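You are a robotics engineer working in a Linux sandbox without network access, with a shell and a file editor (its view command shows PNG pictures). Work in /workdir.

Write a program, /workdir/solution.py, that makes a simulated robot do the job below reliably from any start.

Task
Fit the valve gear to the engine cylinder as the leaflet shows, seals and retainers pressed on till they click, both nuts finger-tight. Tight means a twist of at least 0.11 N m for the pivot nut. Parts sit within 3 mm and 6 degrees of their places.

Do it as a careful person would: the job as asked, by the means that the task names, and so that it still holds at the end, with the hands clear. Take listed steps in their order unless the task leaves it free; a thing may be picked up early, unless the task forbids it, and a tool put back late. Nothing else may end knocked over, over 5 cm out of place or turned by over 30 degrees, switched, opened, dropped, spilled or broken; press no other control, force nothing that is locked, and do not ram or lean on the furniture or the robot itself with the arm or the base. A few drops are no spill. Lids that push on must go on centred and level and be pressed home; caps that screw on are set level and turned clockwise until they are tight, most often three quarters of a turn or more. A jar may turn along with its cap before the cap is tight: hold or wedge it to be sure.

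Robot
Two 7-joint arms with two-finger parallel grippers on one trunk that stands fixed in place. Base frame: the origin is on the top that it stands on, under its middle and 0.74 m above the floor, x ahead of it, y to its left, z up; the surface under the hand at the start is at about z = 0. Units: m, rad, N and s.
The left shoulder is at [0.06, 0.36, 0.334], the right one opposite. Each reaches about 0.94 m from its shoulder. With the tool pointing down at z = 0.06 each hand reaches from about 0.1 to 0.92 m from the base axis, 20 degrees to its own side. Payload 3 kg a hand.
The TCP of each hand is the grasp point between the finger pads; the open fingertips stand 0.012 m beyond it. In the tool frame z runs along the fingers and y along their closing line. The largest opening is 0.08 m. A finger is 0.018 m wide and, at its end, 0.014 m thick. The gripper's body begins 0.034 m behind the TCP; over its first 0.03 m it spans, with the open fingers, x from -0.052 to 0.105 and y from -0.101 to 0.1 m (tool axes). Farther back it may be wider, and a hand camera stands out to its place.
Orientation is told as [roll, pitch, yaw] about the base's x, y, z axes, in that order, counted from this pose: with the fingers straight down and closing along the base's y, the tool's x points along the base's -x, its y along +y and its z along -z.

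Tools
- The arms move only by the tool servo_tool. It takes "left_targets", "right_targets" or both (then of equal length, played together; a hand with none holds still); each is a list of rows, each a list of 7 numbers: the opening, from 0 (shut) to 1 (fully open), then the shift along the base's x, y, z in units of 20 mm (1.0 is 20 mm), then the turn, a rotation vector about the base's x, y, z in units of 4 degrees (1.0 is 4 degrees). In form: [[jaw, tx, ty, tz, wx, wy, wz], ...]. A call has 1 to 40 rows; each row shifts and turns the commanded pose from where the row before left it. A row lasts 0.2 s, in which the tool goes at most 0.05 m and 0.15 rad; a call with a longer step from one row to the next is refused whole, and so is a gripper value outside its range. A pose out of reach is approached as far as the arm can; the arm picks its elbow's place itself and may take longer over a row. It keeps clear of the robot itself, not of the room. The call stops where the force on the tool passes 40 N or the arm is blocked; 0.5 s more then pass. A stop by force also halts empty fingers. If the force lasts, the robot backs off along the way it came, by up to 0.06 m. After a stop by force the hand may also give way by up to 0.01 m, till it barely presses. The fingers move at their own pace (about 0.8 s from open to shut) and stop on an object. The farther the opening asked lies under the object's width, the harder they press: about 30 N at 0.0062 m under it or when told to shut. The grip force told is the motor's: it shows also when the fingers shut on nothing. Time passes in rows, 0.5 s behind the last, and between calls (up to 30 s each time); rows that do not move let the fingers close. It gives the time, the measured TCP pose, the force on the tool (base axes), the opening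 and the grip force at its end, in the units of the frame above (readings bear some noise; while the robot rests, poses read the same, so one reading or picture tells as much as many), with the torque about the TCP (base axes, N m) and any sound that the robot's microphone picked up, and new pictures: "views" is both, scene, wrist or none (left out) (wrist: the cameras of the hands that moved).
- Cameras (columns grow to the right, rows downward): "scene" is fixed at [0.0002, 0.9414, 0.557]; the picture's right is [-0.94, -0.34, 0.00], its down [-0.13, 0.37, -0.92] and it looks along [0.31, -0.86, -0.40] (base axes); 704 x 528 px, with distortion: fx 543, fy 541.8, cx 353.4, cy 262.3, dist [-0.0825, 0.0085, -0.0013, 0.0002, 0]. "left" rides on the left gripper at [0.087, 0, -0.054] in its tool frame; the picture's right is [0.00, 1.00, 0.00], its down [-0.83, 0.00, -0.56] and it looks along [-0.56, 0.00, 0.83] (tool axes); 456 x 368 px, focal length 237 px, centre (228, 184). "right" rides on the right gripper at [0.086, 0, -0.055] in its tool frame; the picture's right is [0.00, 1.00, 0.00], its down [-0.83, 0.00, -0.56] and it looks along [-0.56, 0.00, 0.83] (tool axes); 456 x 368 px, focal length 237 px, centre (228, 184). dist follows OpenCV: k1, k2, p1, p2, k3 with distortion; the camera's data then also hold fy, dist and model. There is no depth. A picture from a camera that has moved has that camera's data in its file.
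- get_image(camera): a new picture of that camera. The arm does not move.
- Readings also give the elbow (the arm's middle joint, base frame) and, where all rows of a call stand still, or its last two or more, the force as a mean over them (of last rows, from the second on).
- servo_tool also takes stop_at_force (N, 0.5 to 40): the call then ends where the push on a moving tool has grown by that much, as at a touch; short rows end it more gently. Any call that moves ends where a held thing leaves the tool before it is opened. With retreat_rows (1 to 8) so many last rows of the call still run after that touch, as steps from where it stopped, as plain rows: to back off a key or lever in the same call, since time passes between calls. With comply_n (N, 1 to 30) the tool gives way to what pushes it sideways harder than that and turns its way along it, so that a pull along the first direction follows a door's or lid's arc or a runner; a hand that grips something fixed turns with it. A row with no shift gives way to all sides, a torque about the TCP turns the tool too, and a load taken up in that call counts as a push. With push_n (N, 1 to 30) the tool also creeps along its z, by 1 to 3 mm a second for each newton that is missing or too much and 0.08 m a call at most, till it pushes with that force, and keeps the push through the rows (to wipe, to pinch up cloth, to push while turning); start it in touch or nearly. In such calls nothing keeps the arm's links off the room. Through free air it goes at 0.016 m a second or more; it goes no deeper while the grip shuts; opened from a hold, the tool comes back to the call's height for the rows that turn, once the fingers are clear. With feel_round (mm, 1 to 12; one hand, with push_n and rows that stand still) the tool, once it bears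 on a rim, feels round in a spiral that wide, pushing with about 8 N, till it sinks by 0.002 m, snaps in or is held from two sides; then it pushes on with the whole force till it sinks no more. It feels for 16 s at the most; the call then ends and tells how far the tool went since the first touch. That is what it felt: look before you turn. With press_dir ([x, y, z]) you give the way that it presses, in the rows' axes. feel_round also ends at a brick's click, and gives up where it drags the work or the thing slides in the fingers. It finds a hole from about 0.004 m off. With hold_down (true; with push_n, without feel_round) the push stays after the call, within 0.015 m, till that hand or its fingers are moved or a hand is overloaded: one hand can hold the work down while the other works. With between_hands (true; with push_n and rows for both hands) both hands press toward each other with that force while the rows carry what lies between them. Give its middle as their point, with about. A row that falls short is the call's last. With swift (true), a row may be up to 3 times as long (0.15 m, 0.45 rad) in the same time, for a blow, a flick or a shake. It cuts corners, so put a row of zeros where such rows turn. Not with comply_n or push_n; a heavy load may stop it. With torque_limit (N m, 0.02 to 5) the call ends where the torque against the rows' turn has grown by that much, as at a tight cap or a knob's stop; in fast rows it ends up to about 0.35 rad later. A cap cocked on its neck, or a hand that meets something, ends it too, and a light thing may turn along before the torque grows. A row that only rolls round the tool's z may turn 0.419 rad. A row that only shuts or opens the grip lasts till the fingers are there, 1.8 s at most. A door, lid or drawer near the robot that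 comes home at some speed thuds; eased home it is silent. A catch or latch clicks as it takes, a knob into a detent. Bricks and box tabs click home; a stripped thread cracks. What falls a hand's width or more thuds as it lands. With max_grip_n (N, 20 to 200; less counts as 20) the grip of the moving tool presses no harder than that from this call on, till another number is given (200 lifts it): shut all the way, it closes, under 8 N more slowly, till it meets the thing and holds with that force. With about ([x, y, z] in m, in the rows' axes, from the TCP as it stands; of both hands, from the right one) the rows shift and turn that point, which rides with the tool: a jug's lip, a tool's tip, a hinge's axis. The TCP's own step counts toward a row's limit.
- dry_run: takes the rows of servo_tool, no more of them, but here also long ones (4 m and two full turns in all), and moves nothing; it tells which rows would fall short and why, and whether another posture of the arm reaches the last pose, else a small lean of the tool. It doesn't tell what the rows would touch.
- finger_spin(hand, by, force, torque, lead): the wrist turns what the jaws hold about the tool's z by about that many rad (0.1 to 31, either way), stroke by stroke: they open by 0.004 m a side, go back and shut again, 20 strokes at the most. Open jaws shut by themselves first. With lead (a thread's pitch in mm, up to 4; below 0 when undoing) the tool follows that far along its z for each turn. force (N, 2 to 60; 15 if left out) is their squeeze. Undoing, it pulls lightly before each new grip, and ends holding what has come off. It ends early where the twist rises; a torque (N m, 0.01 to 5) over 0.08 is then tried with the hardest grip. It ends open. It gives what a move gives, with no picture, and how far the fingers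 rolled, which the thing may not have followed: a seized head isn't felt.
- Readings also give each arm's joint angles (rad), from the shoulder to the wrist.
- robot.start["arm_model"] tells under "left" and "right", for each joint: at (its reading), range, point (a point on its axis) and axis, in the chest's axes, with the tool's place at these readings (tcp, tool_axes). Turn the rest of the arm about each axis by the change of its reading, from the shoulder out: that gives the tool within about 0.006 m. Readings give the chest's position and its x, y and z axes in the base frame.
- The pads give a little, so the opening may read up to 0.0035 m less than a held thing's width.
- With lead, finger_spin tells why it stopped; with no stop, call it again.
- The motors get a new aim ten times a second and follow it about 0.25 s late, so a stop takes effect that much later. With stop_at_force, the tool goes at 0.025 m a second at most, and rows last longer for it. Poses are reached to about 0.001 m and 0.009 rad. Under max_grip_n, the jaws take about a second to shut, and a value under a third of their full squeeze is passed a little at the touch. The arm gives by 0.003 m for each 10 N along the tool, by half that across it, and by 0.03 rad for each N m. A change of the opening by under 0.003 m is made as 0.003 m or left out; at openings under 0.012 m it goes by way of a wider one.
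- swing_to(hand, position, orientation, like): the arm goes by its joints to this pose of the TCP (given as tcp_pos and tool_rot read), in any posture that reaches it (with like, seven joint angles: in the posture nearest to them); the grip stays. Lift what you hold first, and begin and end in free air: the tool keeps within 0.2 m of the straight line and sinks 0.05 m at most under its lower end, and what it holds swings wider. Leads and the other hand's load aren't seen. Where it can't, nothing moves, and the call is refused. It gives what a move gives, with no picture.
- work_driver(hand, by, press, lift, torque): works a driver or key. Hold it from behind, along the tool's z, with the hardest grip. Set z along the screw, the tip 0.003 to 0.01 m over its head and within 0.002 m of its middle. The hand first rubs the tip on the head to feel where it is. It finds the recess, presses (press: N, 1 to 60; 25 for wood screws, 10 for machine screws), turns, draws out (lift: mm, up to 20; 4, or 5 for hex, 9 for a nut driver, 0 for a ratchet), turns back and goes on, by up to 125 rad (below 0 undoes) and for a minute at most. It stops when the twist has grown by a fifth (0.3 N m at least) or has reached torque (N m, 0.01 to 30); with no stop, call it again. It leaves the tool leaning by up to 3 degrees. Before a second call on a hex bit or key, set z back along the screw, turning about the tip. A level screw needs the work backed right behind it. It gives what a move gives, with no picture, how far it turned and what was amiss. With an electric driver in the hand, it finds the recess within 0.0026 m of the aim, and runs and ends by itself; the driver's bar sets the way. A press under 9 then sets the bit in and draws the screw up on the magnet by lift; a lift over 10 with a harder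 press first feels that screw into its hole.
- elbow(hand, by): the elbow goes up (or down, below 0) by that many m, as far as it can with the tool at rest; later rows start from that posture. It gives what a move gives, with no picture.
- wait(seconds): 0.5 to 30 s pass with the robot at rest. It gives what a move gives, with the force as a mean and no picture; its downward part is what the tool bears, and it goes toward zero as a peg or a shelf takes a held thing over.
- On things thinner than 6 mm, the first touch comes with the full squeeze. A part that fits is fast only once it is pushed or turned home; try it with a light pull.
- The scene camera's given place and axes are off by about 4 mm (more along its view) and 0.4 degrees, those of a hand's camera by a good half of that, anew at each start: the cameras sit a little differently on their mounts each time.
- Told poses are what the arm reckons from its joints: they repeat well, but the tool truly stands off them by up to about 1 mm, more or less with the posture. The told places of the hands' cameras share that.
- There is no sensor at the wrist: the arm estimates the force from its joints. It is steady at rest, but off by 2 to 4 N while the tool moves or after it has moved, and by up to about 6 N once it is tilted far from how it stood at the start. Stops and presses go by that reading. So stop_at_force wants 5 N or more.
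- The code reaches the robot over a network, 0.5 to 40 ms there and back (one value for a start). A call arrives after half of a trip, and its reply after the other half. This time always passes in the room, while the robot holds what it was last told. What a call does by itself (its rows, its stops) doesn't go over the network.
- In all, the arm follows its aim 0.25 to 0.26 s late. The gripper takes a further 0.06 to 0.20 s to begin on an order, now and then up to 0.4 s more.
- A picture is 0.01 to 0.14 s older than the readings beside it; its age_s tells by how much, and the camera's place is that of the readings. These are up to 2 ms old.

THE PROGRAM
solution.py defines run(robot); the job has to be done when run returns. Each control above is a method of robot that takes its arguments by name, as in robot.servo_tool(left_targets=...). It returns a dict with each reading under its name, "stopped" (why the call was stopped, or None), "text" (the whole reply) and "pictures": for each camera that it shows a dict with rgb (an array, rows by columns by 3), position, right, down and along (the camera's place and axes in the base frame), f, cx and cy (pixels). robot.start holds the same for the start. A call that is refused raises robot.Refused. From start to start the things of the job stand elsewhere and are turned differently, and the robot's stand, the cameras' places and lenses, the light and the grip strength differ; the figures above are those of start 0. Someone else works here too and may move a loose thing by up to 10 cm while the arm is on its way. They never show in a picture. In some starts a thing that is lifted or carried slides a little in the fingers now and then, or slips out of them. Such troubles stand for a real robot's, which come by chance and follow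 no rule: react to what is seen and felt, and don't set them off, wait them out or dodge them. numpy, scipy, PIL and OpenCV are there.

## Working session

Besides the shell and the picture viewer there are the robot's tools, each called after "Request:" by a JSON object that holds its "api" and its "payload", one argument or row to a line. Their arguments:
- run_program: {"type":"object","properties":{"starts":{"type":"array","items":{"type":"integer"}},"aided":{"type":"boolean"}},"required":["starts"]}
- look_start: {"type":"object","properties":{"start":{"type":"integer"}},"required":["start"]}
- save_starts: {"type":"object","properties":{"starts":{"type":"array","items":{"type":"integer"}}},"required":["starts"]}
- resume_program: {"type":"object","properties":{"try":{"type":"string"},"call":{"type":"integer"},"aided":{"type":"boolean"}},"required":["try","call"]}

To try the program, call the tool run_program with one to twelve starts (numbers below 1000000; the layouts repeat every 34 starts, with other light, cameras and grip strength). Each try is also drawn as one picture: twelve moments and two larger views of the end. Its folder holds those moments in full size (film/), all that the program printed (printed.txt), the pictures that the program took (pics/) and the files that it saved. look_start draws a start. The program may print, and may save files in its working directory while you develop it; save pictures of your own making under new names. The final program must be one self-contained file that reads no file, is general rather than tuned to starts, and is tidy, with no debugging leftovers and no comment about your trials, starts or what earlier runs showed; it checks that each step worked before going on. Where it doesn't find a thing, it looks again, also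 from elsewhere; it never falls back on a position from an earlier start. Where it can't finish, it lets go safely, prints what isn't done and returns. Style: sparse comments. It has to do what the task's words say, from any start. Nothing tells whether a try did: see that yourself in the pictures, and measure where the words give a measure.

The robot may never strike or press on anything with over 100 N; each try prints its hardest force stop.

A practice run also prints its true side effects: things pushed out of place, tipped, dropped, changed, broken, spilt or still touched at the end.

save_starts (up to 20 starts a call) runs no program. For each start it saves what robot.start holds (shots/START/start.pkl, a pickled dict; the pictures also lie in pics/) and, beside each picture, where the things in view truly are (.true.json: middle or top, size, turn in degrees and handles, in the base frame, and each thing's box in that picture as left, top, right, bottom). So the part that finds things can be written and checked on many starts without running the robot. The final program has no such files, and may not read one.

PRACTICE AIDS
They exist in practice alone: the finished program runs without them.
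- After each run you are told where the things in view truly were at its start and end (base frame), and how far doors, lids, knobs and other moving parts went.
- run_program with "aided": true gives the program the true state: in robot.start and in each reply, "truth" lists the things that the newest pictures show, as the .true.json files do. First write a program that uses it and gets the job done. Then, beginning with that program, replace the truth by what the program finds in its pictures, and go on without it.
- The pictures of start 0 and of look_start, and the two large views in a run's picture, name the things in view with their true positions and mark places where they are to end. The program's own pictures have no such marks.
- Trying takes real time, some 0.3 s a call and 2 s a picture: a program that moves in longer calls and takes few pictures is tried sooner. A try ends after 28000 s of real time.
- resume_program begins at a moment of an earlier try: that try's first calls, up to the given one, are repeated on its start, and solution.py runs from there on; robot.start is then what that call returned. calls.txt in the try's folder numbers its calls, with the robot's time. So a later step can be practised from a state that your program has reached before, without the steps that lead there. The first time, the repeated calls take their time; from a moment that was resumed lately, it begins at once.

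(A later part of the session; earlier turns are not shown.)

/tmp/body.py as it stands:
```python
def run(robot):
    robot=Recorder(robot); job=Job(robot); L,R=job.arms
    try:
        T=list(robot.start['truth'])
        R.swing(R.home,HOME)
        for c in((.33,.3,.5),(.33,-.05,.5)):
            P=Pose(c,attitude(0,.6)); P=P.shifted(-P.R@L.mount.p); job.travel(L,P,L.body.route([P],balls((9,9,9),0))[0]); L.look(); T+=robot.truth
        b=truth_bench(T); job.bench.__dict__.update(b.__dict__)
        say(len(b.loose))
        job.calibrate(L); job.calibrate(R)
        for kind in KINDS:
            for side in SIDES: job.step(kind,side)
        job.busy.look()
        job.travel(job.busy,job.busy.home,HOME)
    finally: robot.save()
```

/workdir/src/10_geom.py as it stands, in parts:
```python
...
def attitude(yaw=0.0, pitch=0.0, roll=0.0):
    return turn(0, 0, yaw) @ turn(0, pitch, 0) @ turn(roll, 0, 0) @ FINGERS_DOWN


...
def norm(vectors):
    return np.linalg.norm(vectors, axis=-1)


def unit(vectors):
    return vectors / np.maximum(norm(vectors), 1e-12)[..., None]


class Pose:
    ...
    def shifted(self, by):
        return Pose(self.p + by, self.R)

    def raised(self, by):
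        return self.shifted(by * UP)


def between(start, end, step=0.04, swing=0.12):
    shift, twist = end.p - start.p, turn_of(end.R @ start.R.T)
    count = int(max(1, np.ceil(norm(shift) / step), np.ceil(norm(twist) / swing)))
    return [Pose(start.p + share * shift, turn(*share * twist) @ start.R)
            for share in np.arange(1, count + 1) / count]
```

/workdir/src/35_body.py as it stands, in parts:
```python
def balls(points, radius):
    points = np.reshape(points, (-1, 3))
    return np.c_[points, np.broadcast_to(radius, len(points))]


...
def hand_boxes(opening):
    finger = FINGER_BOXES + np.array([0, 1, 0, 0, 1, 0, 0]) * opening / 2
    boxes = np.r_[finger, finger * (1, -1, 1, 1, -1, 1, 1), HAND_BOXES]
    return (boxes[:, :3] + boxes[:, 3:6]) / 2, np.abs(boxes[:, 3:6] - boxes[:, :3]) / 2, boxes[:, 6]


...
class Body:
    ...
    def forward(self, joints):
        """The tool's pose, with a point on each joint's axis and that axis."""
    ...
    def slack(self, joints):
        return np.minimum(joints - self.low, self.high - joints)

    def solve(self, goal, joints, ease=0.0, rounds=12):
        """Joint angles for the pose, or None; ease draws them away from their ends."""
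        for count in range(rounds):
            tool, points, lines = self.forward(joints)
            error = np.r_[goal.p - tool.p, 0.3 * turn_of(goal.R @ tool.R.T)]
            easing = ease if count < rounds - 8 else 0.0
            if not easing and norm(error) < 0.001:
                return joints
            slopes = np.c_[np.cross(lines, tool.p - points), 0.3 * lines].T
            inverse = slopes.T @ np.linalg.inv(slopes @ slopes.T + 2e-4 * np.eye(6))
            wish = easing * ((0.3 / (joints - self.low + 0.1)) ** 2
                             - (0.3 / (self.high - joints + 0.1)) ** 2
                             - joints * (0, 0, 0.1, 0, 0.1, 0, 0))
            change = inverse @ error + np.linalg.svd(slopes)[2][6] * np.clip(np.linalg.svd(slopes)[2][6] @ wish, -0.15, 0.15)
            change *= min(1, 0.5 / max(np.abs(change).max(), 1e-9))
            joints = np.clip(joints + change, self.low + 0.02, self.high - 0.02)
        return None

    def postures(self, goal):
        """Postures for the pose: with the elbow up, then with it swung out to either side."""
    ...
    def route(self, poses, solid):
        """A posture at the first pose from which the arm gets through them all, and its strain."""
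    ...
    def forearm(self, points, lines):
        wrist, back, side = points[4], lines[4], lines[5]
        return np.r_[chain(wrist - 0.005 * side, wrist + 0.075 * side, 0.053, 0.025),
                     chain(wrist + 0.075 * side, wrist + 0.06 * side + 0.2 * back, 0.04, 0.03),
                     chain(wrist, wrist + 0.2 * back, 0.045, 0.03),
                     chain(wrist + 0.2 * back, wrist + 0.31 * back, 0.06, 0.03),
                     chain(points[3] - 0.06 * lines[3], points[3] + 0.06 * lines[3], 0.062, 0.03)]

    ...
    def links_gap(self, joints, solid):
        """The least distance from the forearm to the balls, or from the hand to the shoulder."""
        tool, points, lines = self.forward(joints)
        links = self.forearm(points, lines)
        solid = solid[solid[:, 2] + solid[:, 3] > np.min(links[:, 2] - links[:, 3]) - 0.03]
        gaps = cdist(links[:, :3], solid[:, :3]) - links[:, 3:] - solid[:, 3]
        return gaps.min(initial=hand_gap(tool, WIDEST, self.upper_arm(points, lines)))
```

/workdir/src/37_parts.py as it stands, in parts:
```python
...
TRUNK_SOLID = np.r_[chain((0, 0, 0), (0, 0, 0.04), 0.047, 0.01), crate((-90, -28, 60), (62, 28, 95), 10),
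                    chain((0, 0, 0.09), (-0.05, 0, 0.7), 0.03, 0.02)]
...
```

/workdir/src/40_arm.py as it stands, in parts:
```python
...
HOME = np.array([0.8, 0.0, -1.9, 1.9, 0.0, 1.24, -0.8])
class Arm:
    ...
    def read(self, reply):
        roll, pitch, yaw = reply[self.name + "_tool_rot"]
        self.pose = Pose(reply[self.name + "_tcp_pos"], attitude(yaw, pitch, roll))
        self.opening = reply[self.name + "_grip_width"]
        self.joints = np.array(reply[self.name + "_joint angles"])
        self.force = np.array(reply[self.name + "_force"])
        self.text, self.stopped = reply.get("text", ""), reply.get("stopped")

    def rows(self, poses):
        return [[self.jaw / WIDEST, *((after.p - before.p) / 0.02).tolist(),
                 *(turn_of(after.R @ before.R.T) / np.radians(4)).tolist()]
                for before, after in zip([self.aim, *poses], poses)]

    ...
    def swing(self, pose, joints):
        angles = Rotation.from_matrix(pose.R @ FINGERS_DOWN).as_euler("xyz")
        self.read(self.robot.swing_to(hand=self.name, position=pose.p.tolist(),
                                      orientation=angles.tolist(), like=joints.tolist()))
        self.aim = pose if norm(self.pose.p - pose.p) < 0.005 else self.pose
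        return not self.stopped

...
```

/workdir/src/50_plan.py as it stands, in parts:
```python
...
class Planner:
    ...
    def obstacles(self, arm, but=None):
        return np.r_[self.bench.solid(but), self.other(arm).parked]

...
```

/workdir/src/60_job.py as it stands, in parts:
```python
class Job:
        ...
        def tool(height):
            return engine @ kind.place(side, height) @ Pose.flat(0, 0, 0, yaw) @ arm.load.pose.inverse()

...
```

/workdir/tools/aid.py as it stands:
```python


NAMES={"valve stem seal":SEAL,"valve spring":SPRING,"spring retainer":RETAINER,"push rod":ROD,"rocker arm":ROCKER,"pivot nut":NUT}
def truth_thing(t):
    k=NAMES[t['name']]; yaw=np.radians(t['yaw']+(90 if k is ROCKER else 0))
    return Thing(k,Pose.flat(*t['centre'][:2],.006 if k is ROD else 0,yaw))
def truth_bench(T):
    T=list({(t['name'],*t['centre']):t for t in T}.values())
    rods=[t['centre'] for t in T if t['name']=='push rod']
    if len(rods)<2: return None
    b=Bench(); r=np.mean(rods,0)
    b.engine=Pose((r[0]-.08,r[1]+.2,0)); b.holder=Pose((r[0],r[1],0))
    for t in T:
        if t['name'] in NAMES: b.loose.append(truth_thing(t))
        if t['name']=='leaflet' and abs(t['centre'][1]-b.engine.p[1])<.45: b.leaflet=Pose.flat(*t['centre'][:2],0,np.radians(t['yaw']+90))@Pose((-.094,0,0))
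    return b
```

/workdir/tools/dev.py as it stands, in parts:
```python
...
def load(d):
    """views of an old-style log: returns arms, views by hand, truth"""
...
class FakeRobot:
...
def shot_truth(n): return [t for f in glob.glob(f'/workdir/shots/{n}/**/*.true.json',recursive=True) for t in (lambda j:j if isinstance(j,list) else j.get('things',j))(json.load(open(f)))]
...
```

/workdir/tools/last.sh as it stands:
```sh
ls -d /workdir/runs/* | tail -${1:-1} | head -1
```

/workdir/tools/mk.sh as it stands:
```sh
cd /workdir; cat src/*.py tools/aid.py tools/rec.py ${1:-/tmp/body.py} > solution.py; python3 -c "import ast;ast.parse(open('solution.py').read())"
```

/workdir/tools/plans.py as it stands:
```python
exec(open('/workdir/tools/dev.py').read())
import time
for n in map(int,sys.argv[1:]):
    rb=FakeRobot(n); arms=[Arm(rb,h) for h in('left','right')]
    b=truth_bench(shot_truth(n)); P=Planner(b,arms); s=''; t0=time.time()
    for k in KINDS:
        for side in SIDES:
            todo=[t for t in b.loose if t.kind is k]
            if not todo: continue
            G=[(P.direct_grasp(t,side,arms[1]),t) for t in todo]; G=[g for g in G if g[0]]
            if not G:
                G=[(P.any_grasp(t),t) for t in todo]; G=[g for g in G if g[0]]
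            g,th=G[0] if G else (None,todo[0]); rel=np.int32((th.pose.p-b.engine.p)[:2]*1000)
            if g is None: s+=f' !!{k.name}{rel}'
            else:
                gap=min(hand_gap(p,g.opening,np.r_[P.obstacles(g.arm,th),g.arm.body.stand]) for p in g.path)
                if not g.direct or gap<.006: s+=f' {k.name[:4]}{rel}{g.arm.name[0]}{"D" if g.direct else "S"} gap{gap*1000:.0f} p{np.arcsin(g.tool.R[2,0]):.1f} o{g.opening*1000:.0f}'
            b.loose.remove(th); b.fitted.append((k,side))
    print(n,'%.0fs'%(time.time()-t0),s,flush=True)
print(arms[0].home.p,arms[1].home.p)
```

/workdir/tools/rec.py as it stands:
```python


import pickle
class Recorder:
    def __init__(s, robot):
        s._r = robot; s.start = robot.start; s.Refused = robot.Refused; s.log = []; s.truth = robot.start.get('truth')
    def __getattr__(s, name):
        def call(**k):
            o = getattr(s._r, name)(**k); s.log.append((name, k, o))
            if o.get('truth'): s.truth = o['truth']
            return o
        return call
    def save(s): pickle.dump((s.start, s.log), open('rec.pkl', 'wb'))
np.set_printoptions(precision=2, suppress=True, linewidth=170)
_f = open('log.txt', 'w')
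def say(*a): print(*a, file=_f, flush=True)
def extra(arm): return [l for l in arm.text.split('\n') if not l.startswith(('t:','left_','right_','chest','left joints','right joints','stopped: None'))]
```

```bash
cd /workdir && cat $(tools/last.sh)/log.txt; cat $(tools/last.sh)/printed.txt | tail -20; cat > /tmp/t.py <<'E'
exec(open('/workdir/tools/dev.py').read())
rb=FakeRobot(2); arms=[Arm(rb,h) for h in('left','right')]; L,R=arms
print(L.body.low,L.body.high); print(R.body.low,R.body.high)
b=truth_bench(shot_truth(2)); P=Planner(b,arms); print(b.engine.p)
pose=b.engine@Pose((.035,0,.225),attitude(0,.5))
solid=P.obstacles(R)
for j in R.body.postures(pose): print(j,R.body.slack(j).min(),R.body.links_gap(j,solid),R.body.links_gap(j,L.parked),R.body.links_gap(j,TRUNK_SOLID))
for H in ([.8,-.3,-1.7,2.1,0,1.24,-.8],[1.2,-.5,-.9,2.0,-.3,1.2,0],[1.2,-.5,0,2.2,0,1.2,0],[1.0,-.5,0,2.2,0,1.2,0],[-1.0,-.5,0,2.2,0,1.2,0]):
    t,p,l=L.body.forward(np.array(H)); print(H,t.p,t.R[:,2],p[3],p[4])
E
OMP_NUM_THREADS=1 python3 /tmp/t.py
```

```text
12
calib left [-0.18 -0.58  3.38] [-3.35 -0.77 -0.98] [ 0.22 -0.56  0.36] -0.06402445394626377 [0.68 0.73 0.76 0.79 0.77]
Traceback (most recent call last):
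  File "solution.py", line 1131, in run
    job.calibrate(L); job.calibrate(R)
                      ~~~~~~~~~~~~~^^^
  File "solution.py", line 943, in calibrate
    self.travel(arm, pose, joints)
    ~~~~~~~~~~~^^^^^^^^^^^^^^^^^^^
  File "solution.py", line 932, in travel
    raise Trouble("no free way for the arm")
<run_path>.Trouble: no free way for the arm
[-2.86 -1.73 -2.86  0.1  -2.86 -0.58 -3.65] [2.86 1.73 2.86 3.04 2.86 3.12 2.08]
[-2.86 -1.73 -2.86  0.1  -2.86 -0.58 -3.65] [2.86 1.73 2.86 3.04 2.86 3.12 2.08]
[0.34 0.08 0.  ]
[ 0.84  0.29 -0.01  1.94  0.38  1.28  0.65] 1.094316112118039 0.004147200398589238 0.03 0.03
[ 2.79 -1.12 -1.65  1.92 -0.66  1.41  1.4 ] 0.07289965404117948 0.03 0.03 0.03
[-1.22 -0.82  1.8   1.87  1.    1.68  0.26] 0.9107930737649049 0.0008257934257140526 0.03 0.0008257934257140526
[0.8, -0.3, -1.7, 2.1, 0, 1.24, -0.8] [0.38 0.74 0.29] [ 0.08 -0.36 -0.93] [0.05 0.49 0.63] [0.31 0.76 0.5 ]
[1.2, -0.5, -0.9, 2.0, -0.3, 1.2, 0] [0.58 0.29 0.5 ] [ 0.22 -0.18 -0.96] [0.08 0.48 0.64] [0.45 0.36 0.68]
[1.2, -0.5, 0, 2.2, 0, 1.2, 0] [ 0.22 -0.06  0.5 ] [ 0.09 -0.22 -0.97] [0.03 0.43 0.65] [0.17 0.07 0.68]
[1.0, -0.5, 0, 2.2, 0, 1.2, 0] [ 0.3  -0.02  0.5 ] [ 0.13 -0.2  -0.97] [0.02 0.43 0.65] [0.23 0.1  0.68]
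[-1.0, -0.5, 0, 2.2, 0, 1.2, 0] [0.3  0.74 0.5 ] [ 0.13  0.2  -0.97] [0.02 0.29 0.65] [0.23 0.62 0.68]
```

View /workdir/start0/pics/000_scene.png

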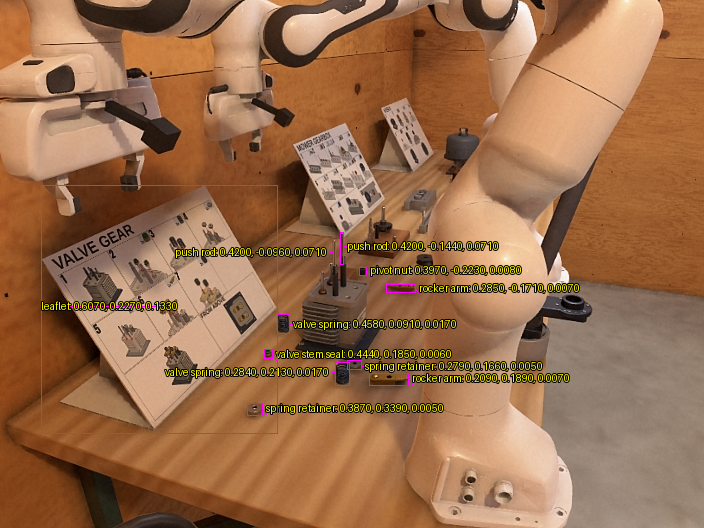

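```bash
cd /workdir && cat >> /tmp/t.py <<'E'
j=next(R.body.postures(pose)); tool,points,lines=R.body.forward(j); links=R.body.forearm(points,lines)
g=cdist(links[:,:3],solid[:,:3])-links[:,3:]-solid[:,3]; a,c=np.unravel_index(g.argmin(),g.shape); print(g.min(),links[a],solid[c],a,len(links),c,len(solid),len(L.parked)); print(points, b.leaflet.p if b.leaflet else None)
print(R.body.links_gap(j,L.parked),R.body.links_gap(j,solid))
E
OMP_NUM_THREADS=1 python3 /tmp/t.py | tail -12
```

```text
[1.2, -0.5, 0, 2.2, 0, 1.2, 0] [ 0.22 -0.06  0.5 ] [ 0.09 -0.22 -0.97] [0.03 0.43 0.65] [0.17 0.07 0.68]
[1.0, -0.5, 0, 2.2, 0, 1.2, 0] [ 0.3  -0.02  0.5 ] [ 0.13 -0.2  -0.97] [0.02 0.43 0.65] [0.23 0.1  0.68]
[-1.0, -0.5, 0, 2.2, 0, 1.2, 0] [0.3  0.74 0.5 ] [ 0.13  0.2  -0.97] [0.02 0.29 0.65] [0.23 0.62 0.68]
0.004147200398589238 [0.58 0.21 0.25 0.06] [0.64 0.2  0.21 0.  ] 25 31 4153 5880 1052
[[ 0.06 -0.36  0.33]
 [ 0.06 -0.36  0.33]
 [ 0.12 -0.29  0.64]
 [ 0.17 -0.23  0.61]
 [ 0.41  0.03  0.44]
 [ 0.41  0.03  0.44]
 [ 0.42  0.08  0.31]] [0.52 0.07 0.  ]
0.03 0.004147200398589238
```

```bash
cd /workdir && python3 - <<'E'
import re
p='src/35_body.py'; s=open(p).read()
s=s.replace("""        wrist, back, side = points[4], lines[4], lines[5]
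""","""        wrist, side = points[4], lines[5]
        back = lines[4] * np.sign(lines[4] @ (points[3] - wrist))
""")
s=s.replace("""            change = inverse @ error + np.linalg.svd(slopes)[2][6] * np.clip(np.linalg.svd(slopes)[2][6] @ wish, -0.15, 0.15)
""","""            change = inverse @ error
            if easing:
                idle = np.linalg.svd(slopes)[2][6]
                change += idle * np.clip(idle @ wish, -0.15, 0.15)
""")
open(p,'w').write(s)
E
cat > /tmp/t.py <<'E'
exec(open('/workdir/tools/dev.py').read())
rb=FakeRobot(2); arms=[Arm(rb,h) for h in('left','right')]; L,R=arms
for H in ([.8,-.4,-1.7,1.8,-.4,1.2,-.8],[.6,-.5,-1.5,1.9,-.5,1.2,-.8],[.5,-.6,-1.4,2.0,-.5,1.2,-.8],[.7,-.5,-1.5,1.8,-.5,1.1,-.8],[-.9,-.5,0,2.2,0,1.2,-.8]):
  for a in arms:
    t,p,l=a.body.forward(np.array(H)); print(H,t.p,t.R[:,2],t.R[:,0],p[3],p[4])
E
OMP_NUM_THREADS=1 python3 /tmp/t.py
```

```text
[0.8, -0.4, -1.7, 1.8, -0.4, 1.2, -0.8] [0.35 0.89 0.4 ] [ 0.08  0.07 -0.99] [-1.    0.   -0.08] [0.03 0.51 0.62] [0.28 0.82 0.59]
[0.8, -0.4, -1.7, 1.8, -0.4, 1.2, -0.8] [ 0.35 -0.89  0.4 ] [ 0.08 -0.07 -0.99] [-1.   -0.   -0.08] [ 0.03 -0.51  0.62] [ 0.27 -0.82  0.59]
[0.6, -0.5, -1.5, 1.9, -0.5, 1.2, -0.8] [0.33 0.88 0.39] [ 0.1   0.07 -0.99] [-0.99  0.05 -0.09] [-0.01  0.51  0.61] [0.24 0.81 0.59]
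[0.6, -0.5, -1.5, 1.9, -0.5, 1.2, -0.8] [ 0.33 -0.88  0.39] [ 0.1  -0.07 -0.99] [-0.99 -0.05 -0.09] [-0.01 -0.51  0.61] [ 0.24 -0.81  0.59]
[0.5, -0.6, -1.4, 2.0, -0.5, 1.2, -0.8] [0.32 0.85 0.37] [ 0.15 -0.01 -0.99] [-0.98  0.08 -0.15] [-0.05  0.51  0.6 ] [0.22 0.79 0.57]
[0.5, -0.6, -1.4, 2.0, -0.5, 1.2, -0.8] [ 0.32 -0.85  0.37] [ 0.15  0.01 -0.99] [-0.98 -0.08 -0.15] [-0.05 -0.51  0.6 ] [ 0.22 -0.79  0.57]
[0.7, -0.5, -1.5, 1.8, -0.5, 1.1, -0.8] [0.39 0.89 0.45] [ 0.23  0.19 -0.95] [-0.97  0.12 -0.21] [0.   0.52 0.61] [0.27 0.8  0.62]
[0.7, -0.5, -1.5, 1.8, -0.5, 1.1, -0.8] [ 0.39 -0.89  0.45] [ 0.23 -0.19 -0.95] [-0.97 -0.12 -0.21] [ 0.   -0.52  0.61] [ 0.27 -0.8   0.62]
[-0.9, -0.5, 0, 2.2, 0, 1.2, -0.8] [0.34 0.71 0.5 ] [ 0.15  0.19 -0.97] [-0.98 -0.08 -0.17] [0.01 0.3  0.65] [0.25 0.6  0.68]
[-0.9, -0.5, 0, 2.2, 0, 1.2, -0.8] [ 0.34 -0.71  0.5 ] [ 0.15 -0.19 -0.97] [-0.98  0.08 -0.17] [ 0.01 -0.3   0.65] [ 0.25 -0.6   0.68]
```

```bash
cd /workdir && cat > /tmp/t.py <<'E'
exec(open('/workdir/tools/dev.py').read())
rb=FakeRobot(2); arms=[Arm(rb,h) for h in('left','right')]; L,R=arms
for H in ([.8,-.6,-1.5,2.1,-.55,1.3,-.8],[.7,-.7,-1.3,2.2,-.55,1.3,-.8],[.7,-.7,-1.35,2.1,-.6,1.2,-.8],[.6,-.7,-1.25,2.2,-.6,1.15,-.8]):
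  for a in arms[:1]:
    t,p,l=a.body.forward(np.array(H)); print(H,t.p,t.R[:,2],t.R[:,0],p[3],p[4])
E
OMP_NUM_THREADS=1 python3 /tmp/t.py
```

```text
[0.8, -0.6, -1.5, 2.1, -0.55, 1.3, -0.8] [0.39 0.74 0.3 ] [-0.07 -0.14 -0.99] [-0.93  0.36  0.02] [-0.    0.54  0.6 ] [0.33 0.74 0.51]
[0.7, -0.7, -1.3, 2.2, -0.55, 1.3, -0.8] [0.41 0.69 0.32] [ 0.   -0.16 -0.99] [-0.88  0.47 -0.08] [-0.03  0.54  0.59] [0.33 0.69 0.53]
[0.7, -0.7, -1.35, 2.1, -0.6, 1.2, -0.8] [0.42 0.75 0.35] [ 0.13 -0.06 -0.99] [-0.91  0.39 -0.15] [-0.03  0.54  0.59] [0.31 0.73 0.55]
[0.6, -0.7, -1.25, 2.2, -0.6, 1.15, -0.8] [0.41 0.73 0.35] [ 0.15 -0.04 -0.99] [-0.89  0.42 -0.15] [-0.05  0.53  0.59] [0.3  0.7  0.54]
```

```bash
cd /workdir && sed -i 's/^HOME = .*/HOME = np.array([0.8, -0.45, -1.6, 1.95, -0.45, 1.2, -0.8])/' src/40_arm.py && sh tools/mk.sh && OMP_NUM_THREADS=1 python3 tools/plans.py 2 4 25
```

```text
2 3s  seal[  5 112]rS gap11 p-0.2 o27
4 5s  reta[-103  -22]rS gap10 p-0.2 o37 nut[-113  -78]rS gap12 p0.0 o28
25 20s  !!rocker arm[-112   71] nut[-171   99]lS gap20 p0.7 o32
[0.39 0.82 0.35] [ 0.39 -0.82  0.35]
```

Request:
{"api": "run_program", "payload": {
  "starts": [2],
  "aided": true
}}

```text
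start 2: the program crashed; ended at 267 s after 209 calls; force stops 0; side effects: none; picture: runs/015_start2/film.png
truly, at the start (base frame, m): valve spring middle [0.205, 0.056, 0.017], turned -165.0 degrees; push rod middle [0.42, -0.096, 0.071], turned -90.0 degrees; rocker arm middle [0.233, 0.205, 0.007], turned 101.0 degrees; valve spring middle [0.382, 0.218, 0.017], turned -10.0 degrees; push rod middle [0.42, -0.144, 0.071], turned -90.0 degrees; rocker arm middle [0.299, -0.211, 0.007], turned 175.0 degrees; valve stem seal middle [0.241, 0.005, 0.006], turned 149.0 degrees; spring retainer middle [0.367, 0.262, 0.005], turned 90.0 degrees; pivot nut middle [0.25, -0.103, 0.008], turned -6.0 degrees; valve stem seal middle [0.345, 0.193, 0.006], turned -4.0 degrees; spring retainer middle [0.147, 0.225, 0.005], turned -169.0 degrees; pivot nut middle [0.318, -0.061, 0.008], turned 134.0 degrees; leaflet middle [0.609, 0.073, 0.133], turned -89.0 degrees
truly, at the end (base frame, m): valve spring middle [0.126, 0.114, 0.017], turned -165.0 degrees; push rod middle [0.42, -0.096, 0.071], turned -90.0 degrees; rocker arm middle [0.233, 0.205, 0.007], turned 101.0 degrees; valve spring middle [0.366, 0.102, 0.122], turned 60.0 degrees; push rod middle [0.42, -0.144, 0.071], turned -90.0 degrees; valve stem seal middle [0.366, 0.059, 0.118], turned 90.0 degrees; spring retainer middle [0.366, 0.059, 0.14], turned 89.0 degrees; valve stem seal middle [0.366, 0.101, 0.118], turned 64.0 degrees; spring retainer middle [0.147, 0.225, 0.005], turned -169.0 degrees; pivot nut middle [0.318, -0.061, 0.008], turned 134.0 degrees
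Traceback (most recent call last):
  File "solution.py", line 1137, in run
    for side in SIDES: job.step(kind,side)
                       ~~~~~~~~^^^^^^^^^^^
  File "solution.py", line 1089, in step
    self.pick(thing, grasp)
    ~~~~~~~~~^^^^^^^^^^^^^^
  File "solution.py", line 975, in pick
    arm.move(tool, step=0.002, stop_at_force=10)
    ~~~~~~~~^^^^^^^^^^^^^^^^^^^^^^^^^^^^^^^^^^^^
  File "solution.py", line 651, in move
    return self.play(poses[1:], **options)
           ~~~~~~~~~^^^^^^^^^^^^^^^^^^^^^^
  File "solution.py", line 640, in play
    self.read(self.robot.servo_tool(**{self.name + "_targets": self.rows(batch)}, **options))
              ~~~~~~~~~~~~~~~~~~~~~^^^^^^^^^^^^^^^^^^^^^^^^^^^^^^^^^^^^^^^^^^^^^^^^^^^^^^^^^
  File "solution.py", line 1117, in call
    o = getattr(s._r, name)(**k); s.log.append((name, k, o))
Refused: row 1 steps farther than a row can; nothing moved
```

```bash
cd /workdir && cat $(tools/last.sh)/log.txt | cut -c1-220; ls $(tools/last.sh)/pics | wc -l
```

```text
12
calib left [-0.2  -0.75  3.47] [-3.89 -0.85 -0.18] [ 0.22 -0.53  0.3 ] -1.357230313438816 [0.71 0.74 0.76 0.78 0.77]
calib right [0.88 1.53 0.57] [-2.07  1.48 -0.81] [ 0.49  0.41 -0.39] -5.097927115754457 [0.57 0.65 0.66 0.65 0.58]
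seal -21 right True [241.   5.   0.] lean 0.00
 see [0.57 0.56 0.01] 0.0 [0.62]
 see [ 1.    0.41 -0.37] 0.0 [0.61 0.57]
 at [ 0.72  0.13 -0.28] [0.57 0.53 0.48] None
 held 0.0138 [ 0.43 -0.07 13.69] [-0.01  0.06 -0.08] 0.14552350886658677 0.1
l
 engine [ 0.27 -0.07  0.47] [0.65 0.59] load [-0.82 -0.19 -0.09] 0.3106597848803127
   settled [ -0.21   0.01 154.03] [-0.5  0.4 -0.1] 0.0138 []
   in [  0.4   -0.69 147.13] [ 0.4 -0.3  0.8] 0.0135 ['stopped in row 11 (right hand): the force on the tool changed by as much as was asked; the']
   felt [  0.99  -0.29 110.93] [ 0.6 -2.   3.8] 0.0135 ['the right tool went since the first touch: [0.0005, 0.0001, -0.036]', 'stopped in row 2 (right hand): it sank and bears again, or is held from two sides; the com']
['the right tool went since the first touch: [0.0005, 0.0001, -0.036]', 'stopped in row 2 (right hand): it sank and bears again, or is held from two sides; the commanded pose is now the measured one']
   down [  0.8   -0.59 116.33] [ 0.9 -0.3 -1.1] 0.0135 []
   home [  1.19  -0.38 110.33] [-1.6 -3.3 14.7] 0.0135 []
   open [  1.09  -0.49 110.83] [ 1.4  0.3 -0.3] 0.0195 []
seal 21 right False [345. 193.   0.] lean -0.19
 see [ 0.68  0.02 -0.12] 0.0 [0.72]
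 see [ 0.76 -0.31 -0.86] 0.0 [0.71 0.58]
 at [-0.05  0.05 -0.47] [0.65 0.53 0.42] None
 held 0.0135 [ 0.66  0.16 14.91] [-0.02 -0.08 -0.3 ] 0.11963209168286197 0.1
l
 staged [0.4  0.36 0.  ]
seal 21 left True [400.   360.    -0.39] lean 0.00
 see [-0.03 -1.13 -0.2 ] 0.0 [0.79]
 see [ 0.04 -1.24  0.21] 0.0 [0.81 0.6 ]
 at [ 0.55 -0.31 -0.34] [0.81 0.58 0.55] None
 held 0.0135 [ 0.61  0.13 13.67] [-0.04  0.12  0.11] 0.19653447115905873 41.6

 engine [-0.32 -0.09  0.04] [0.83 0.84] load [-0.04  0.05 -0.  ] 0.25322629860318296
   settled [ -0.12  -0.01 153.79] [2.1 0.8 0.2] 0.0135 []
   in [  0.38   0.06 146.49] [1.7 0.9 0.6] 0.0135 ['stopped in row 11 (left hand): the force on the tool changed by as much as was asked; the ']
   felt [  0.06   0.79 110.58] [1.6 0.4 1.2] 0.0135 ['the left tool went since the first touch: [-0.0002, 0.0011, -0.0356]', 'stopped in row 2 (left hand): it sank and bears again, or is held from two sides; the comm']
['the left tool went since the first touch: [-0.0002, 0.0011, -0.0356]', 'stopped in row 2 (left hand): it sank and bears again, or is held from two sides; the commanded pose is now the measured one']
   down [  0.09   0.69 117.08] [ 0.5 -1.1 -1.6] 0.0135 []
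   home [  0.38   0.55 110.08] [-2.7  3.  12.7] 0.0135 []
   open [  0.26   0.7  110.38] [ 0.4 -1.8 -0.6] 0.0195 []
spring -21 left True [205.  56.   0.] lean 0.00
 see [ 0.56  1.39 -0.01] 0.0 [0.07]
 see [1.59 0.77 0.04] 0.0 [0.06 0.03]
 at [0.09 0.95 0.17] [0.05 0.03 0.03] None
 held 0.0 [ 0.14 -0.01 32.17] [-0.02 -0.05 -0.  ] 0.0471858123644353 32.5

 engine [-0.25 -0.02  0.29] [0.79 0.83] load [ 0.06 -0.08 -0.  ] 0.08916431491738136
   settled [  0.39   0.   154.23] [ 1.3 -0.4  0.1] 0.0 []
   in [  0.53  -0.5  143.83] [ 0.8  0.1 -0.2] 0.0 []
   down [ -0.27   0.36 129.43] [ 0.9 -0.7  2.2] 0.0 ['stopped in row 7 (left hand): the force on the tool changed by as much as was asked; the c']
   home [ -0.27   0.36 129.43] [ 1.2 -0.6  0.4] 0.0 ['stopped in row 4 (left hand): the force on the tool changed by as much as was asked; the c']
   open [ -0.37   0.46 129.33] [1.3 0.1 0.2] 0.0291 []
spring 21 left True [382. 218.   0.] lean 0.00
 see [ 0.83 -1.85 -0.36] 0.0 [0.76]
 see [ 1.07 -1.99 -1.1 ] 0.0 [0.84 0.73]
 at [-0.18 -0.18 -0.06] [0.81 0.77 0.51] None
 held 0.0231 [-0.2  -0.44 31.93] [ 0.41 -0.06  0.12] 0.4265888797023366 41.8

 engine [-0.12 -0.12  0.16] [0.83 0.86] load [-0.01 -0.05  0.01] 0.6348133905473559
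   settled [  0.17   0.09 154.2 ] [ 1.1 -0.5  0.1] 0.0231 []
   in [ -0.29  -0.11 144.3 ] [ 0.2 -1.2 -1. ] 0.0231 []
   down [  0.07   0.09 111.4 ] [ 0.7 -0.8  1. ] 0.0231 []
   home [  0.98  -0.11 103.7 ] [ 1.4 -0.4  1.6] 0.0231 ['stopped in row 12 (left hand): the force on the tool changed by as much as was asked; the ']
   open [ -0.12  -0.31 103.8 ] [ 0.9 -0.3 -0.4] 0.0291 []
retainer -21 right True [367. 262.   0.] lean 0.00
 see [ 0.71  0.44 -0.1 ] 0.0 [0.68]
 see [ 0.67  0.25 -0.23] 0.0 [0.68 0.58]
 at [ 0.14 -0.24 -0.13] [0.68 0.57 0.53] None
 held 0.0239 [ 0.    0.11 13.85] [ 0.02 -0.66  0.03] 0.4972418743679607 0.0
l
 engine [-0.09 -0.01  0.13] [0.58 0.6 ] load [-0.08 -0.1  -0.01] 0.5430079971015915
   settled [  0.18   0.05 153.83] [ 0.  -1.8  0.1] 0.0239 []
   in [  0.58  -0.34 144.23] [ 0.5  0.6 -0.6] 0.0239 []
   down [  0.38  -0.24 140.93] [ 0.1  0.8 -1.2] 0.0239 []
   home [  0.28  -0.32 135.53] [-5.4 -5.7 16.8] 0.0239 []
   open [  0.28  -0.35 135.63] [0.6 0.8 0.3] 0.0299 []
retainer 21 right True [147. 225.   0.] lean 0.00
 see [ 0.44  0.6  -0.02] 0.0 [0.75]
 see [ 0.53  0.52 -0.02] 0.0 [0.75 0.75]
122
```

```bash
cd /workdir && cat > /tmp/t.py <<'E'
exec(open('/workdir/tools/dev.py').read())
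import sys
st,log=pickle.load(open(sorted(glob.glob('/workdir/runs/*'))[-1]+'/rec.pkl','rb'))
def ex(o): return [l for l in o['text'].split('\n') if not l.startswith(('t:','left_','right_','chest','left joints','right joints','stopped: None'))]
for i,(n,k,o) in enumerate(log):
    if 'heard' in o['text'] or 'snap' in o['text'] or 'click' in o['text']: print(i,n,ex(o))
for i,(n,k,o) in list(enumerate(log))[-8:]:
    print(i,n,{a:(np.sum(b,0) if 'targets' in a else b) for a,b in k.items()},o.get('right_tcp_pos'),o.get('right_tool_rot'),o.get('right_joint angles'),ex(o))
print(log[-1][2]['text']); print(log[-1][2].keys())
E
OMP_NUM_THREADS=1 python3 /tmp/t.py | cut -c1-600
```

```text
200 servo_tool {'right_targets': array([ 0.92,  0.  ,  0.  , -3.  ,  0.  ,  0.  ,  0.  ])} [0.1468, 0.2251, 0.1543] [0.0, 0.0, -0.07] [1.55, 0.372, -0.129, 2.063, 0.07, 0.71, 1.445] []
201 servo_tool {'right_targets': array([ 0.92,  0.  ,  0.  , -2.5 ,  0.  ,  0.  ,  0.  ])} [0.147, 0.2251, 0.1192] [0.0, -0.002, -0.07] [1.539, 0.44, -0.117, 2.065, 0.082, 0.641, 1.438] ["right hand out of reach, approached as far as the arm can: row 2 (row 2: the arm would meet the robot's body; short by 0.015 m and 0.0 rad)"]
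202 get_image {'camera': 'right'} None None None ['taken']
203 servo_tool {'right_targets': array([ 0.92,  0.02,  0.02, -2.26,  0.  ,  0.03,  0.  ])} [0.147, 0.2252, 0.1189] [0.0, -0.002, -0.07] [1.539, 0.442, -0.117, 2.065, 0.082, 0.641, 1.438] ["right hand out of reach, approached as far as the arm can: row 1 (row 1: the arm would meet the robot's body; short by 0.023 m and 0.0 rad)"]
204 servo_tool {'right_targets': array([ 0.92,  0.02,  0.02, -3.5 ,  0.  ,  0.03,  0.  ])} [0.147, 0.2252, 0.119] [0.0, -0.002, -0.07] [1.539, 0.442, -0.117, 2.065, 0.082, 0.641, 1.438] ["right hand out of reach, approached as far as the arm can: row 1 (row 1: the arm would meet the robot's body; short by 0.035 m and 0.0 rad)"]
205 get_image {'camera': 'right'} None None None ['taken']
206 servo_tool {'right_targets': array([ 9.25,  0.03,  0.02, -4.85,  0.  ,  0.03,  0.  ]), 'stop_at_force': 10} [0.147, 0.2252, 0.1177] [0.0, -0.002, -0.07] [1.539, 0.443, -0.117, 2.065, 0.082, 0.639, 1.438] ["right hand out of reach, approached as far as the arm can: row 1 (row 1: the arm would meet the robot's body; short by 0.004 m and 0.0 rad)"]
207 servo_tool {'right_targets': array([18.5 ,  0.02,  0.01, -3.99,  0.  ,  0.02,  0.  ]), 'stop_at_force': 10} [0.147, 0.2252, 0.1178] [0.0, -0.002, -0.07] [1.539, 0.443, -0.117, 2.065, 0.082, 0.639, 1.438] []
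t: 266.7
left_tcp_pos: [0.3897, 0.8236, 0.3484]
left_tool_rot: [-0.007, -0.035, -0.164]
left_force: [2.0, 0.4, 0.3]
left_wrist_torque: [-0.02, 0.33, 0.13]
left_grip_width: 0.0291
left_gripper_force: 0.0
left_joint angles: [0.796, -0.45, -1.597, 1.951, -0.45, 1.199, -0.801]
left_elbow: [0.021, 0.5171, 0.6177]
right_tcp_pos: [0.147, 0.2252, 0.1178]
right_tool_rot: [0.0, -0.002, -0.07]
right_force: [0.3, -2.0, 1.0]
right_wrist_torque: [0.31, 0.1, 0.0]
right_grip_width: 0.0369
right_gripper_force: 0.1
right_joint angles: [1.539, 0.443, -0.117, 2.065, 0.082, 0.639, 1.438]
right_elbow: [0.076, -0.1511, 0.5839]
right joints allow a turn about the tool's z of: [0.349, -0.175]
chest position: [0.0001, 0.0, 0.3341]
chest axes: [[1.0, 0.0, 0.0], [0.0, 1.0, 0.0], [0.0, 0.0, 1.0]]
dict_keys(['stopped', 'text', 't', 'left_tcp_pos', 'left_tool_rot', 'left_force', 'left_wrist_torque', 'left_grip_width', 'left_gripper_force', 'left_joint angles', 'left_elbow', 'right_tcp_pos', 'right_tool_rot', 'right_force', 'right_wrist_torque', 'right_grip_width', 'right_gripper_force', 'right_joint angles', 'right_elbow', "right joints allow a turn about the tool's z of", 'chest position', 'chest axes', 'truth', 'pictures'])
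```

```bash
cd /workdir && cat > /tmp/probe.py <<'E'

def run(robot):
    robot=Recorder(robot); job=Job(robot); L,R=job.arms; out=[]
    try:
        L.swing(L.home,HOME); rng=np.random.default_rng(0)
        P=Pose((.25,.15,.30),attitude(0,0)); R.swing(P,R.body.route([P],balls((9,9,9),0))[0])
        for i in range(260):
            if i<200:
                a=rng.uniform(-1.7,.2); r=rng.uniform(.11,.23); xy=np.array([.06,.36])+r*np.array([np.cos(a),np.sin(a)])
            else:
                xy=np.array([rng.uniform(.07,.2),rng.uniform(-.08,.12)])
            yaw=rng.uniform(-1.6,2.6); lean=rng.uniform(-.4,.6)*(rng.random()<.4)
            g=Pose((*xy,.014),attitude(yaw,lean)); out_=unit(np.r_[xy-(.06,.36),0]) if i<200 else np.array([1.,0,0])
            ps=[g.shifted(out_*.12).raised(.25),g.shifted(out_*.12)]+[g.shifted(out_*d) for d in np.arange(.11,-.001,-.01)]
            ps=between(R.aim,ps[0],1,1.0)+ps[1:]
            try: o=robot.dry_run(right_targets=R.rows(ps)); out.append((ps,o['text']))
            except robot.Refused as e: say('ref',e)
            if i<4: say(o['text'])
    finally: pickle.dump(([([(p.p,p.R) for p in ps],t) for ps,t in out]),open('probe.pkl','wb'))
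E
sh tools/mk.sh /tmp/probe.py
```

```text
(no output)
```

Request:
{"api": "run_program", "payload": {
  "starts": [2]
}}

```text
start 2: the program ran to its end; ended at 6 s after 262 calls; force stops 0; side effects: none; picture: runs/016_start2/film.png
truly, at the start (base frame, m): valve spring middle [0.205, 0.056, 0.017], turned -165.0 degrees; push rod middle [0.42, -0.096, 0.071], turned -90.0 degrees; rocker arm middle [0.233, 0.205, 0.007], turned 101.0 degrees; valve spring middle [0.382, 0.218, 0.017], turned -10.0 degrees; push rod middle [0.42, -0.144, 0.071], turned -90.0 degrees; rocker arm middle [0.299, -0.211, 0.007], turned 175.0 degrees; valve stem seal middle [0.241, 0.005, 0.006], turned 149.0 degrees; spring retainer middle [0.367, 0.262, 0.005], turned 90.0 degrees; pivot nut middle [0.25, -0.103, 0.008], turned -6.0 degrees; valve stem seal middle [0.345, 0.193, 0.006], turned -4.0 degrees; spring retainer middle [0.147, 0.225, 0.005], turned -169.0 degrees; pivot nut middle [0.318, -0.061, 0.008], turned 134.0 degrees; leaflet middle [0.609, 0.073, 0.133], turned -89.0 degrees
truly, at the end (base frame, m): valve spring middle [0.205, 0.056, 0.017], turned -165.0 degrees; push rod middle [0.42, -0.096, 0.071], turned -90.0 degrees; rocker arm middle [0.233, 0.205, 0.007], turned 101.0 degrees; valve spring middle [0.382, 0.218, 0.017], turned -10.0 degrees; push rod middle [0.42, -0.144, 0.071], turned -90.0 degrees; rocker arm middle [0.299, -0.211, 0.007], turned 175.0 degrees; valve stem seal middle [0.241, 0.005, 0.006], turned 149.0 degrees; spring retainer middle [0.367, 0.262, 0.005], turned 90.0 degrees; pivot nut middle [0.25, -0.103, 0.008], turned -6.0 degrees; valve stem seal middle [0.345, 0.193, 0.006], turned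 -4.0 degrees; spring retainer middle [0.147, 0.225, 0.005], turned -169.0 degrees; pivot nut middle [0.318, -0.061, 0.008], turned 134.0 degrees; leaflet middle [0.609, 0.073, 0.133], turned -89.0 degrees
```

```bash
cd /workdir && cat $(tools/last.sh)/log.txt | cut -c1-1200 | head -30
```

```text
right hand would fall short: row 3, 4, 5, 6, 7, 8, 9, 10, 11, 12, 13, 14, 15 (row 3: the arm would meet the robot's body; short by 0.251 m and 0.017 rad; no clear posture reaches the last pose from here)
right hand would fall short: row 14, 15 (row 14: the arm would meet the robot's body; short by 0.011 m and 0.0 rad; no clear posture reaches the last pose from here)
right hand would fall short: row 9, 10, 11, 12, 13, 14, 15, 16 (row 9: the arm would meet the robot's body; short by 0.009 m and 0.0 rad; no clear posture reaches the last pose from here)
right hand would fall short: row 4, 5, 6, 7, 8, 9, 10, 11, 12, 13, 14 (row 4: the arm would meet the robot's body; short by 0.005 m and 0.0 rad; another posture of the arm reaches the last pose)
```

```bash
cd /workdir && cat > /tmp/t.py <<'E'
exec(open('/workdir/tools/dev.py').read())
import re
D=pickle.load(open('/workdir/runs/016_start2/probe.pkl','rb'))
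rb=FakeRobot(2); arms=[Arm(rb,h) for h in('left','right')]; L,R=arms
import collections; C=collections.Counter(); B=[]
def gapfull(tool,solid,op=.08):
    local=(solid[:,:3]-tool.p)@tool.R; m,h,r=hand_boxes(op); be=np.maximum(np.abs(local[:,None]-m)-h,0); g=norm(be)-r-solid[:,3:]
    i,j=np.unravel_index(g.argmin(),g.shape); return g.min(),solid[i],j
for n,(ps,t) in enumerate(D):
    ps=[Pose(*p) for p in ps]; m=re.search(r'\(row (\d+): ([^;]*); short by ([\d.]+) m',t)
    if not m: C['ok']+=1; B.append((n,ps[-1],False)); continue
    C[m[2]]+=1; i=int(m[1])-1
    if 'body' not in m[2] or i<len(ps)-12: continue
    pose=ps[i].shifted(unit(ps[i-1].p-ps[i].p)*float(m[3])); B.append((n,pose,True))
print(C)
pickle.dump([(n,p.p,p.R,h) for n,p,h in B],open('/tmp/B.pkl','wb'))
for n,pose,hit in B:
    g,b,j=gapfull(pose,np.r_[L.parked,TRUNK_SOLID]); 
    d=np.r_[(.06,.36) if n<200 else (0,0),0]-pose.p; loc=pose.R.T@d
    if hit or g<.02: print(n,'HIT' if hit else 'ok ','gap %.0f'%(g*1000),np.int32(b*1000),j,'dir %.0f'%np.degrees(np.arctan2(loc[1],loc[0])),'r %.0f'%(norm(d[:2])*1000),'az %.0f'%np.degrees(np.arctan2(-d[1],-d[0])),'lean %.2f'%np.arcsin(pose.R[2,0]))
E
OMP_NUM_THREADS=1 python3 /tmp/t.py > /tmp/o.txt; head -1 /tmp/o.txt; grep -c HIT /tmp/o.txt; grep 'lean -\?0.00' /tmp/o.txt | awk '$1<200' | python3 -c "
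import sys,re
L=sys.stdin.readlines(); L.sort(key=lambda l:int(re.search(r'dir (-?\d+)',l)[1])); print(''.join(L))"
```

```text
Counter({"the arm would meet the robot's body": 156, 'ok': 85, 'the arm is stretched': 10, 'the arm would meet the other arm': 5, 'joint 7 at its end (1 is at the shoulder)': 4})
126
101 HIT gap 47 [ 60 359  72  58] 11 dir -173 r 158 az -45 lean 0.00
128 HIT gap 36 [  9 311 334  60] 15 dir -173 r 158 az -85 lean 0.00
50 HIT gap 47 [ 60 359  72  58] 11 dir -157 r 159 az -56 lean 0.00
188 HIT gap 87 [ 60 359   0  72] 8 dir -49 r 230 az -23 lean 0.00
116 HIT gap 80 [ 60 359   0  72] 8 dir -46 r 217 az -25 lean 0.00
6 HIT gap 47 [ 60 359  86  58] 12 dir -37 r 186 az -22 lean 0.00
124 HIT gap 43 [ 60 359  86  58] 12 dir -34 r 186 az -25 lean 0.00
93 HIT gap 44 [ 60 359  86  58] 12 dir -32 r 189 az -31 lean 0.00
122 HIT gap 48 [ 60 359  86  58] 12 dir -11 r 215 az -52 lean 0.00
105 HIT gap 43 [ 60 359  86  58] 12 dir 1 r 214 az -14 lean 0.00
151 HIT gap 42 [ 60 359  86  58] 12 dir 3 r 212 az -16 lean 0.00
164 HIT gap 45 [ 60 359  86  58] 12 dir 4 r 215 az -35 lean 0.00
104 HIT gap 44 [ 60 293  83   1] 12 dir 8 r 215 az -65 lean 0.00
74 HIT gap 47 [ 60 359  86  58] 12 dir 12 r 213 az -48 lean 0.00
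75 HIT gap 47 [ 60 359  86  58] 12 dir 12 r 214 az -18 lean 0.00
87 HIT gap 48 [ 60 359  86  58] 12 dir 18 r 211 az -41 lean 0.00
123 HIT gap 44 [ 60 293  83   1] 12 dir 20 r 207 az -56 lean 0.00
133 HIT gap 41 [ 60 293  83   1] 12 dir 24 r 202 az -58 lean 0.00
97 HIT gap 47 [ 60 359  86  58] 12 dir 25 r 202 az -24 lean 0.00
179 HIT gap 48 [ 60 359  86  58] 12 dir 27 r 201 az -5 lean 0.00
77 HIT gap 47 [ 60 359  86  58] 12 dir 29 r 198 az -8 lean 0.00
110 HIT gap 44 [ 60 293  83   1] 12 dir 31 r 194 az -49 lean 0.00
108 HIT gap 46 [ 60 359  86  58] 12 dir 33 r 190 az -3 lean 0.00
127 HIT gap 44 [ 60 359  86  58] 12 dir 38 r 180 az -18 lean 0.00
16 HIT gap 38 [ 60 359 144  58] 16 dir 51 r 175 az -15 lean 0.00
167 HIT gap 39 [ 60 359   0  72] 8 dir 57 r 186 az -13 lean 0.00
9 HIT gap 38 [ 60 359   0  72] 8 dir 59 r 186 az -0 lean 0.00
154 HIT gap 43 [ 60 359   0  72] 8 dir 59 r 192 az -65 lean 0.00
178 HIT gap 42 [ 60 359   0  72] 8 dir 59 r 191 az -42 lean 0.00
159 HIT gap 43 [ 60 359   0  72] 8 dir 64 r 198 az -57 lean 0.00
194 HIT gap 42 [ 60 359   0  72] 8 dir 71 r 203 az -29 lean 0.00
198 HIT gap 42 [ 60 359   0  72] 8 dir 71 r 202 az -28 lean 0.00
125 HIT gap 31 [62 28 60  1] 8 dir 73 r 204 az -80 lean 0.00
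58 HIT gap 43 [ 60 359   0  72] 8 dir 78 r 207 az -55 lean 0.00
173 HIT gap 40 [ 60 359   0  72] 8 dir 80 r 204 az -1 lean 0.00
139 HIT gap 39 [ 75 263  16   1] 8 dir 81 r 206 az -68 lean 0.00
1 HIT gap 40 [ 60 359   0  72] 8 dir 82 r 204 az 2 lean 0.00
32 HIT gap 43 [ 60 359   0  72] 8 dir 82 r 208 az -56 lean 0.00
190 HIT gap 43 [ 60 359   0  72] 8 dir 86 r 207 az -14 lean 0.00
140 HIT gap 43 [ 60 359   0  72] 8 dir 87 r 207 az -6 lean 0.00
176 HIT gap 44 [ 60 359   0  72] 8 dir 92 r 207 az -20 lean 0.00
96 HIT gap 40 [ 75 263  16   1] 8 dir 93 r 209 az -58 lean 0.00
146 HIT gap 43 [ 60 359   0  72] 8 dir 96 r 207 az -11 lean 0.00
138 HIT gap 31 [ 75 263  16   1] 8 dir 98 r 206 az -81 lean 0.00
98 HIT gap 36 [ 75 263  16   1] 8 dir 100 r 206 az -60 lean 0.00
172 HIT gap 31 [ 75 263  16   1] 8 dir 102 r 204 az -75 lean 0.00
29 HIT gap 40 [ 60 359   0  72] 8 dir 105 r 203 az 2 lean 0.00
107 HIT gap 31 [ 75 263  16   1] 8 dir 107 r 202 az -76 lean 0.00
186 HIT gap 32 [ 75 263  16   1] 8 dir 107 r 202 az -67 lean 0.00
38 HIT gap 31 [ 63 263  16   1] 8 dir 111 r 199 az -76 lean 0.00
22 HIT gap 42 [ 60 359   0  72] 8 dir 112 r 200 az -31 lean 0.00
142 HIT gap 41 [ 60 359   0  72] 8 dir 112 r 200 az -4 lean 0.00
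3 HIT gap -8 [62 -9 77  1] 12 dir 117 r 319 az -78 lean 0.00
118 HIT gap 42 [ 60 359   0  72] 8 dir 120 r 192 az 4 lean 0.00
2 HIT gap 43 [ 60 359   0  72] 8 dir 123 r 189 az -9 lean 0.00
39 HIT gap 43 [ 75 263  16   1] 8 dir 129 r 180 az -35 lean 0.00
40 HIT gap 27 [ 75 263  16   1] 2 dir 133 r 172 az -63 lean 0.00
193 HIT gap 41 [ 60 359 144  58] 16 dir 134 r 172 az -28 lean 0.00
84 HIT gap 34 [ 75 263  16   1] 8 dir 135 r 168 az -40 lean 0.00
19 HIT gap 30 [110 408 334  60] 15 dir 136 r 168 az 7 lean 0.00
47 HIT gap 37 [ 75 263  16   1] 8 dir 137 r 165 az -34 lean 0.00
88 HIT gap 46 [ 60 359  72  58] 11 dir 164 r 158 az -22 lean 0.00
109 HIT gap 38 [ 60 293  71   1] 11 dir 166 r 159 az -81 lean 0.00
59 HIT gap 47 [ 60 359  72  58] 11 dir 167 r 160 az -34 lean 0.00
48 HIT gap -12 [ 0  0 40 47] 8 dir 179 r 344 az -77 lean 0.00
33 HIT gap 46 [ 75 263  16   1] 11 dir 180 r 157 az -64 lean 0.00
```

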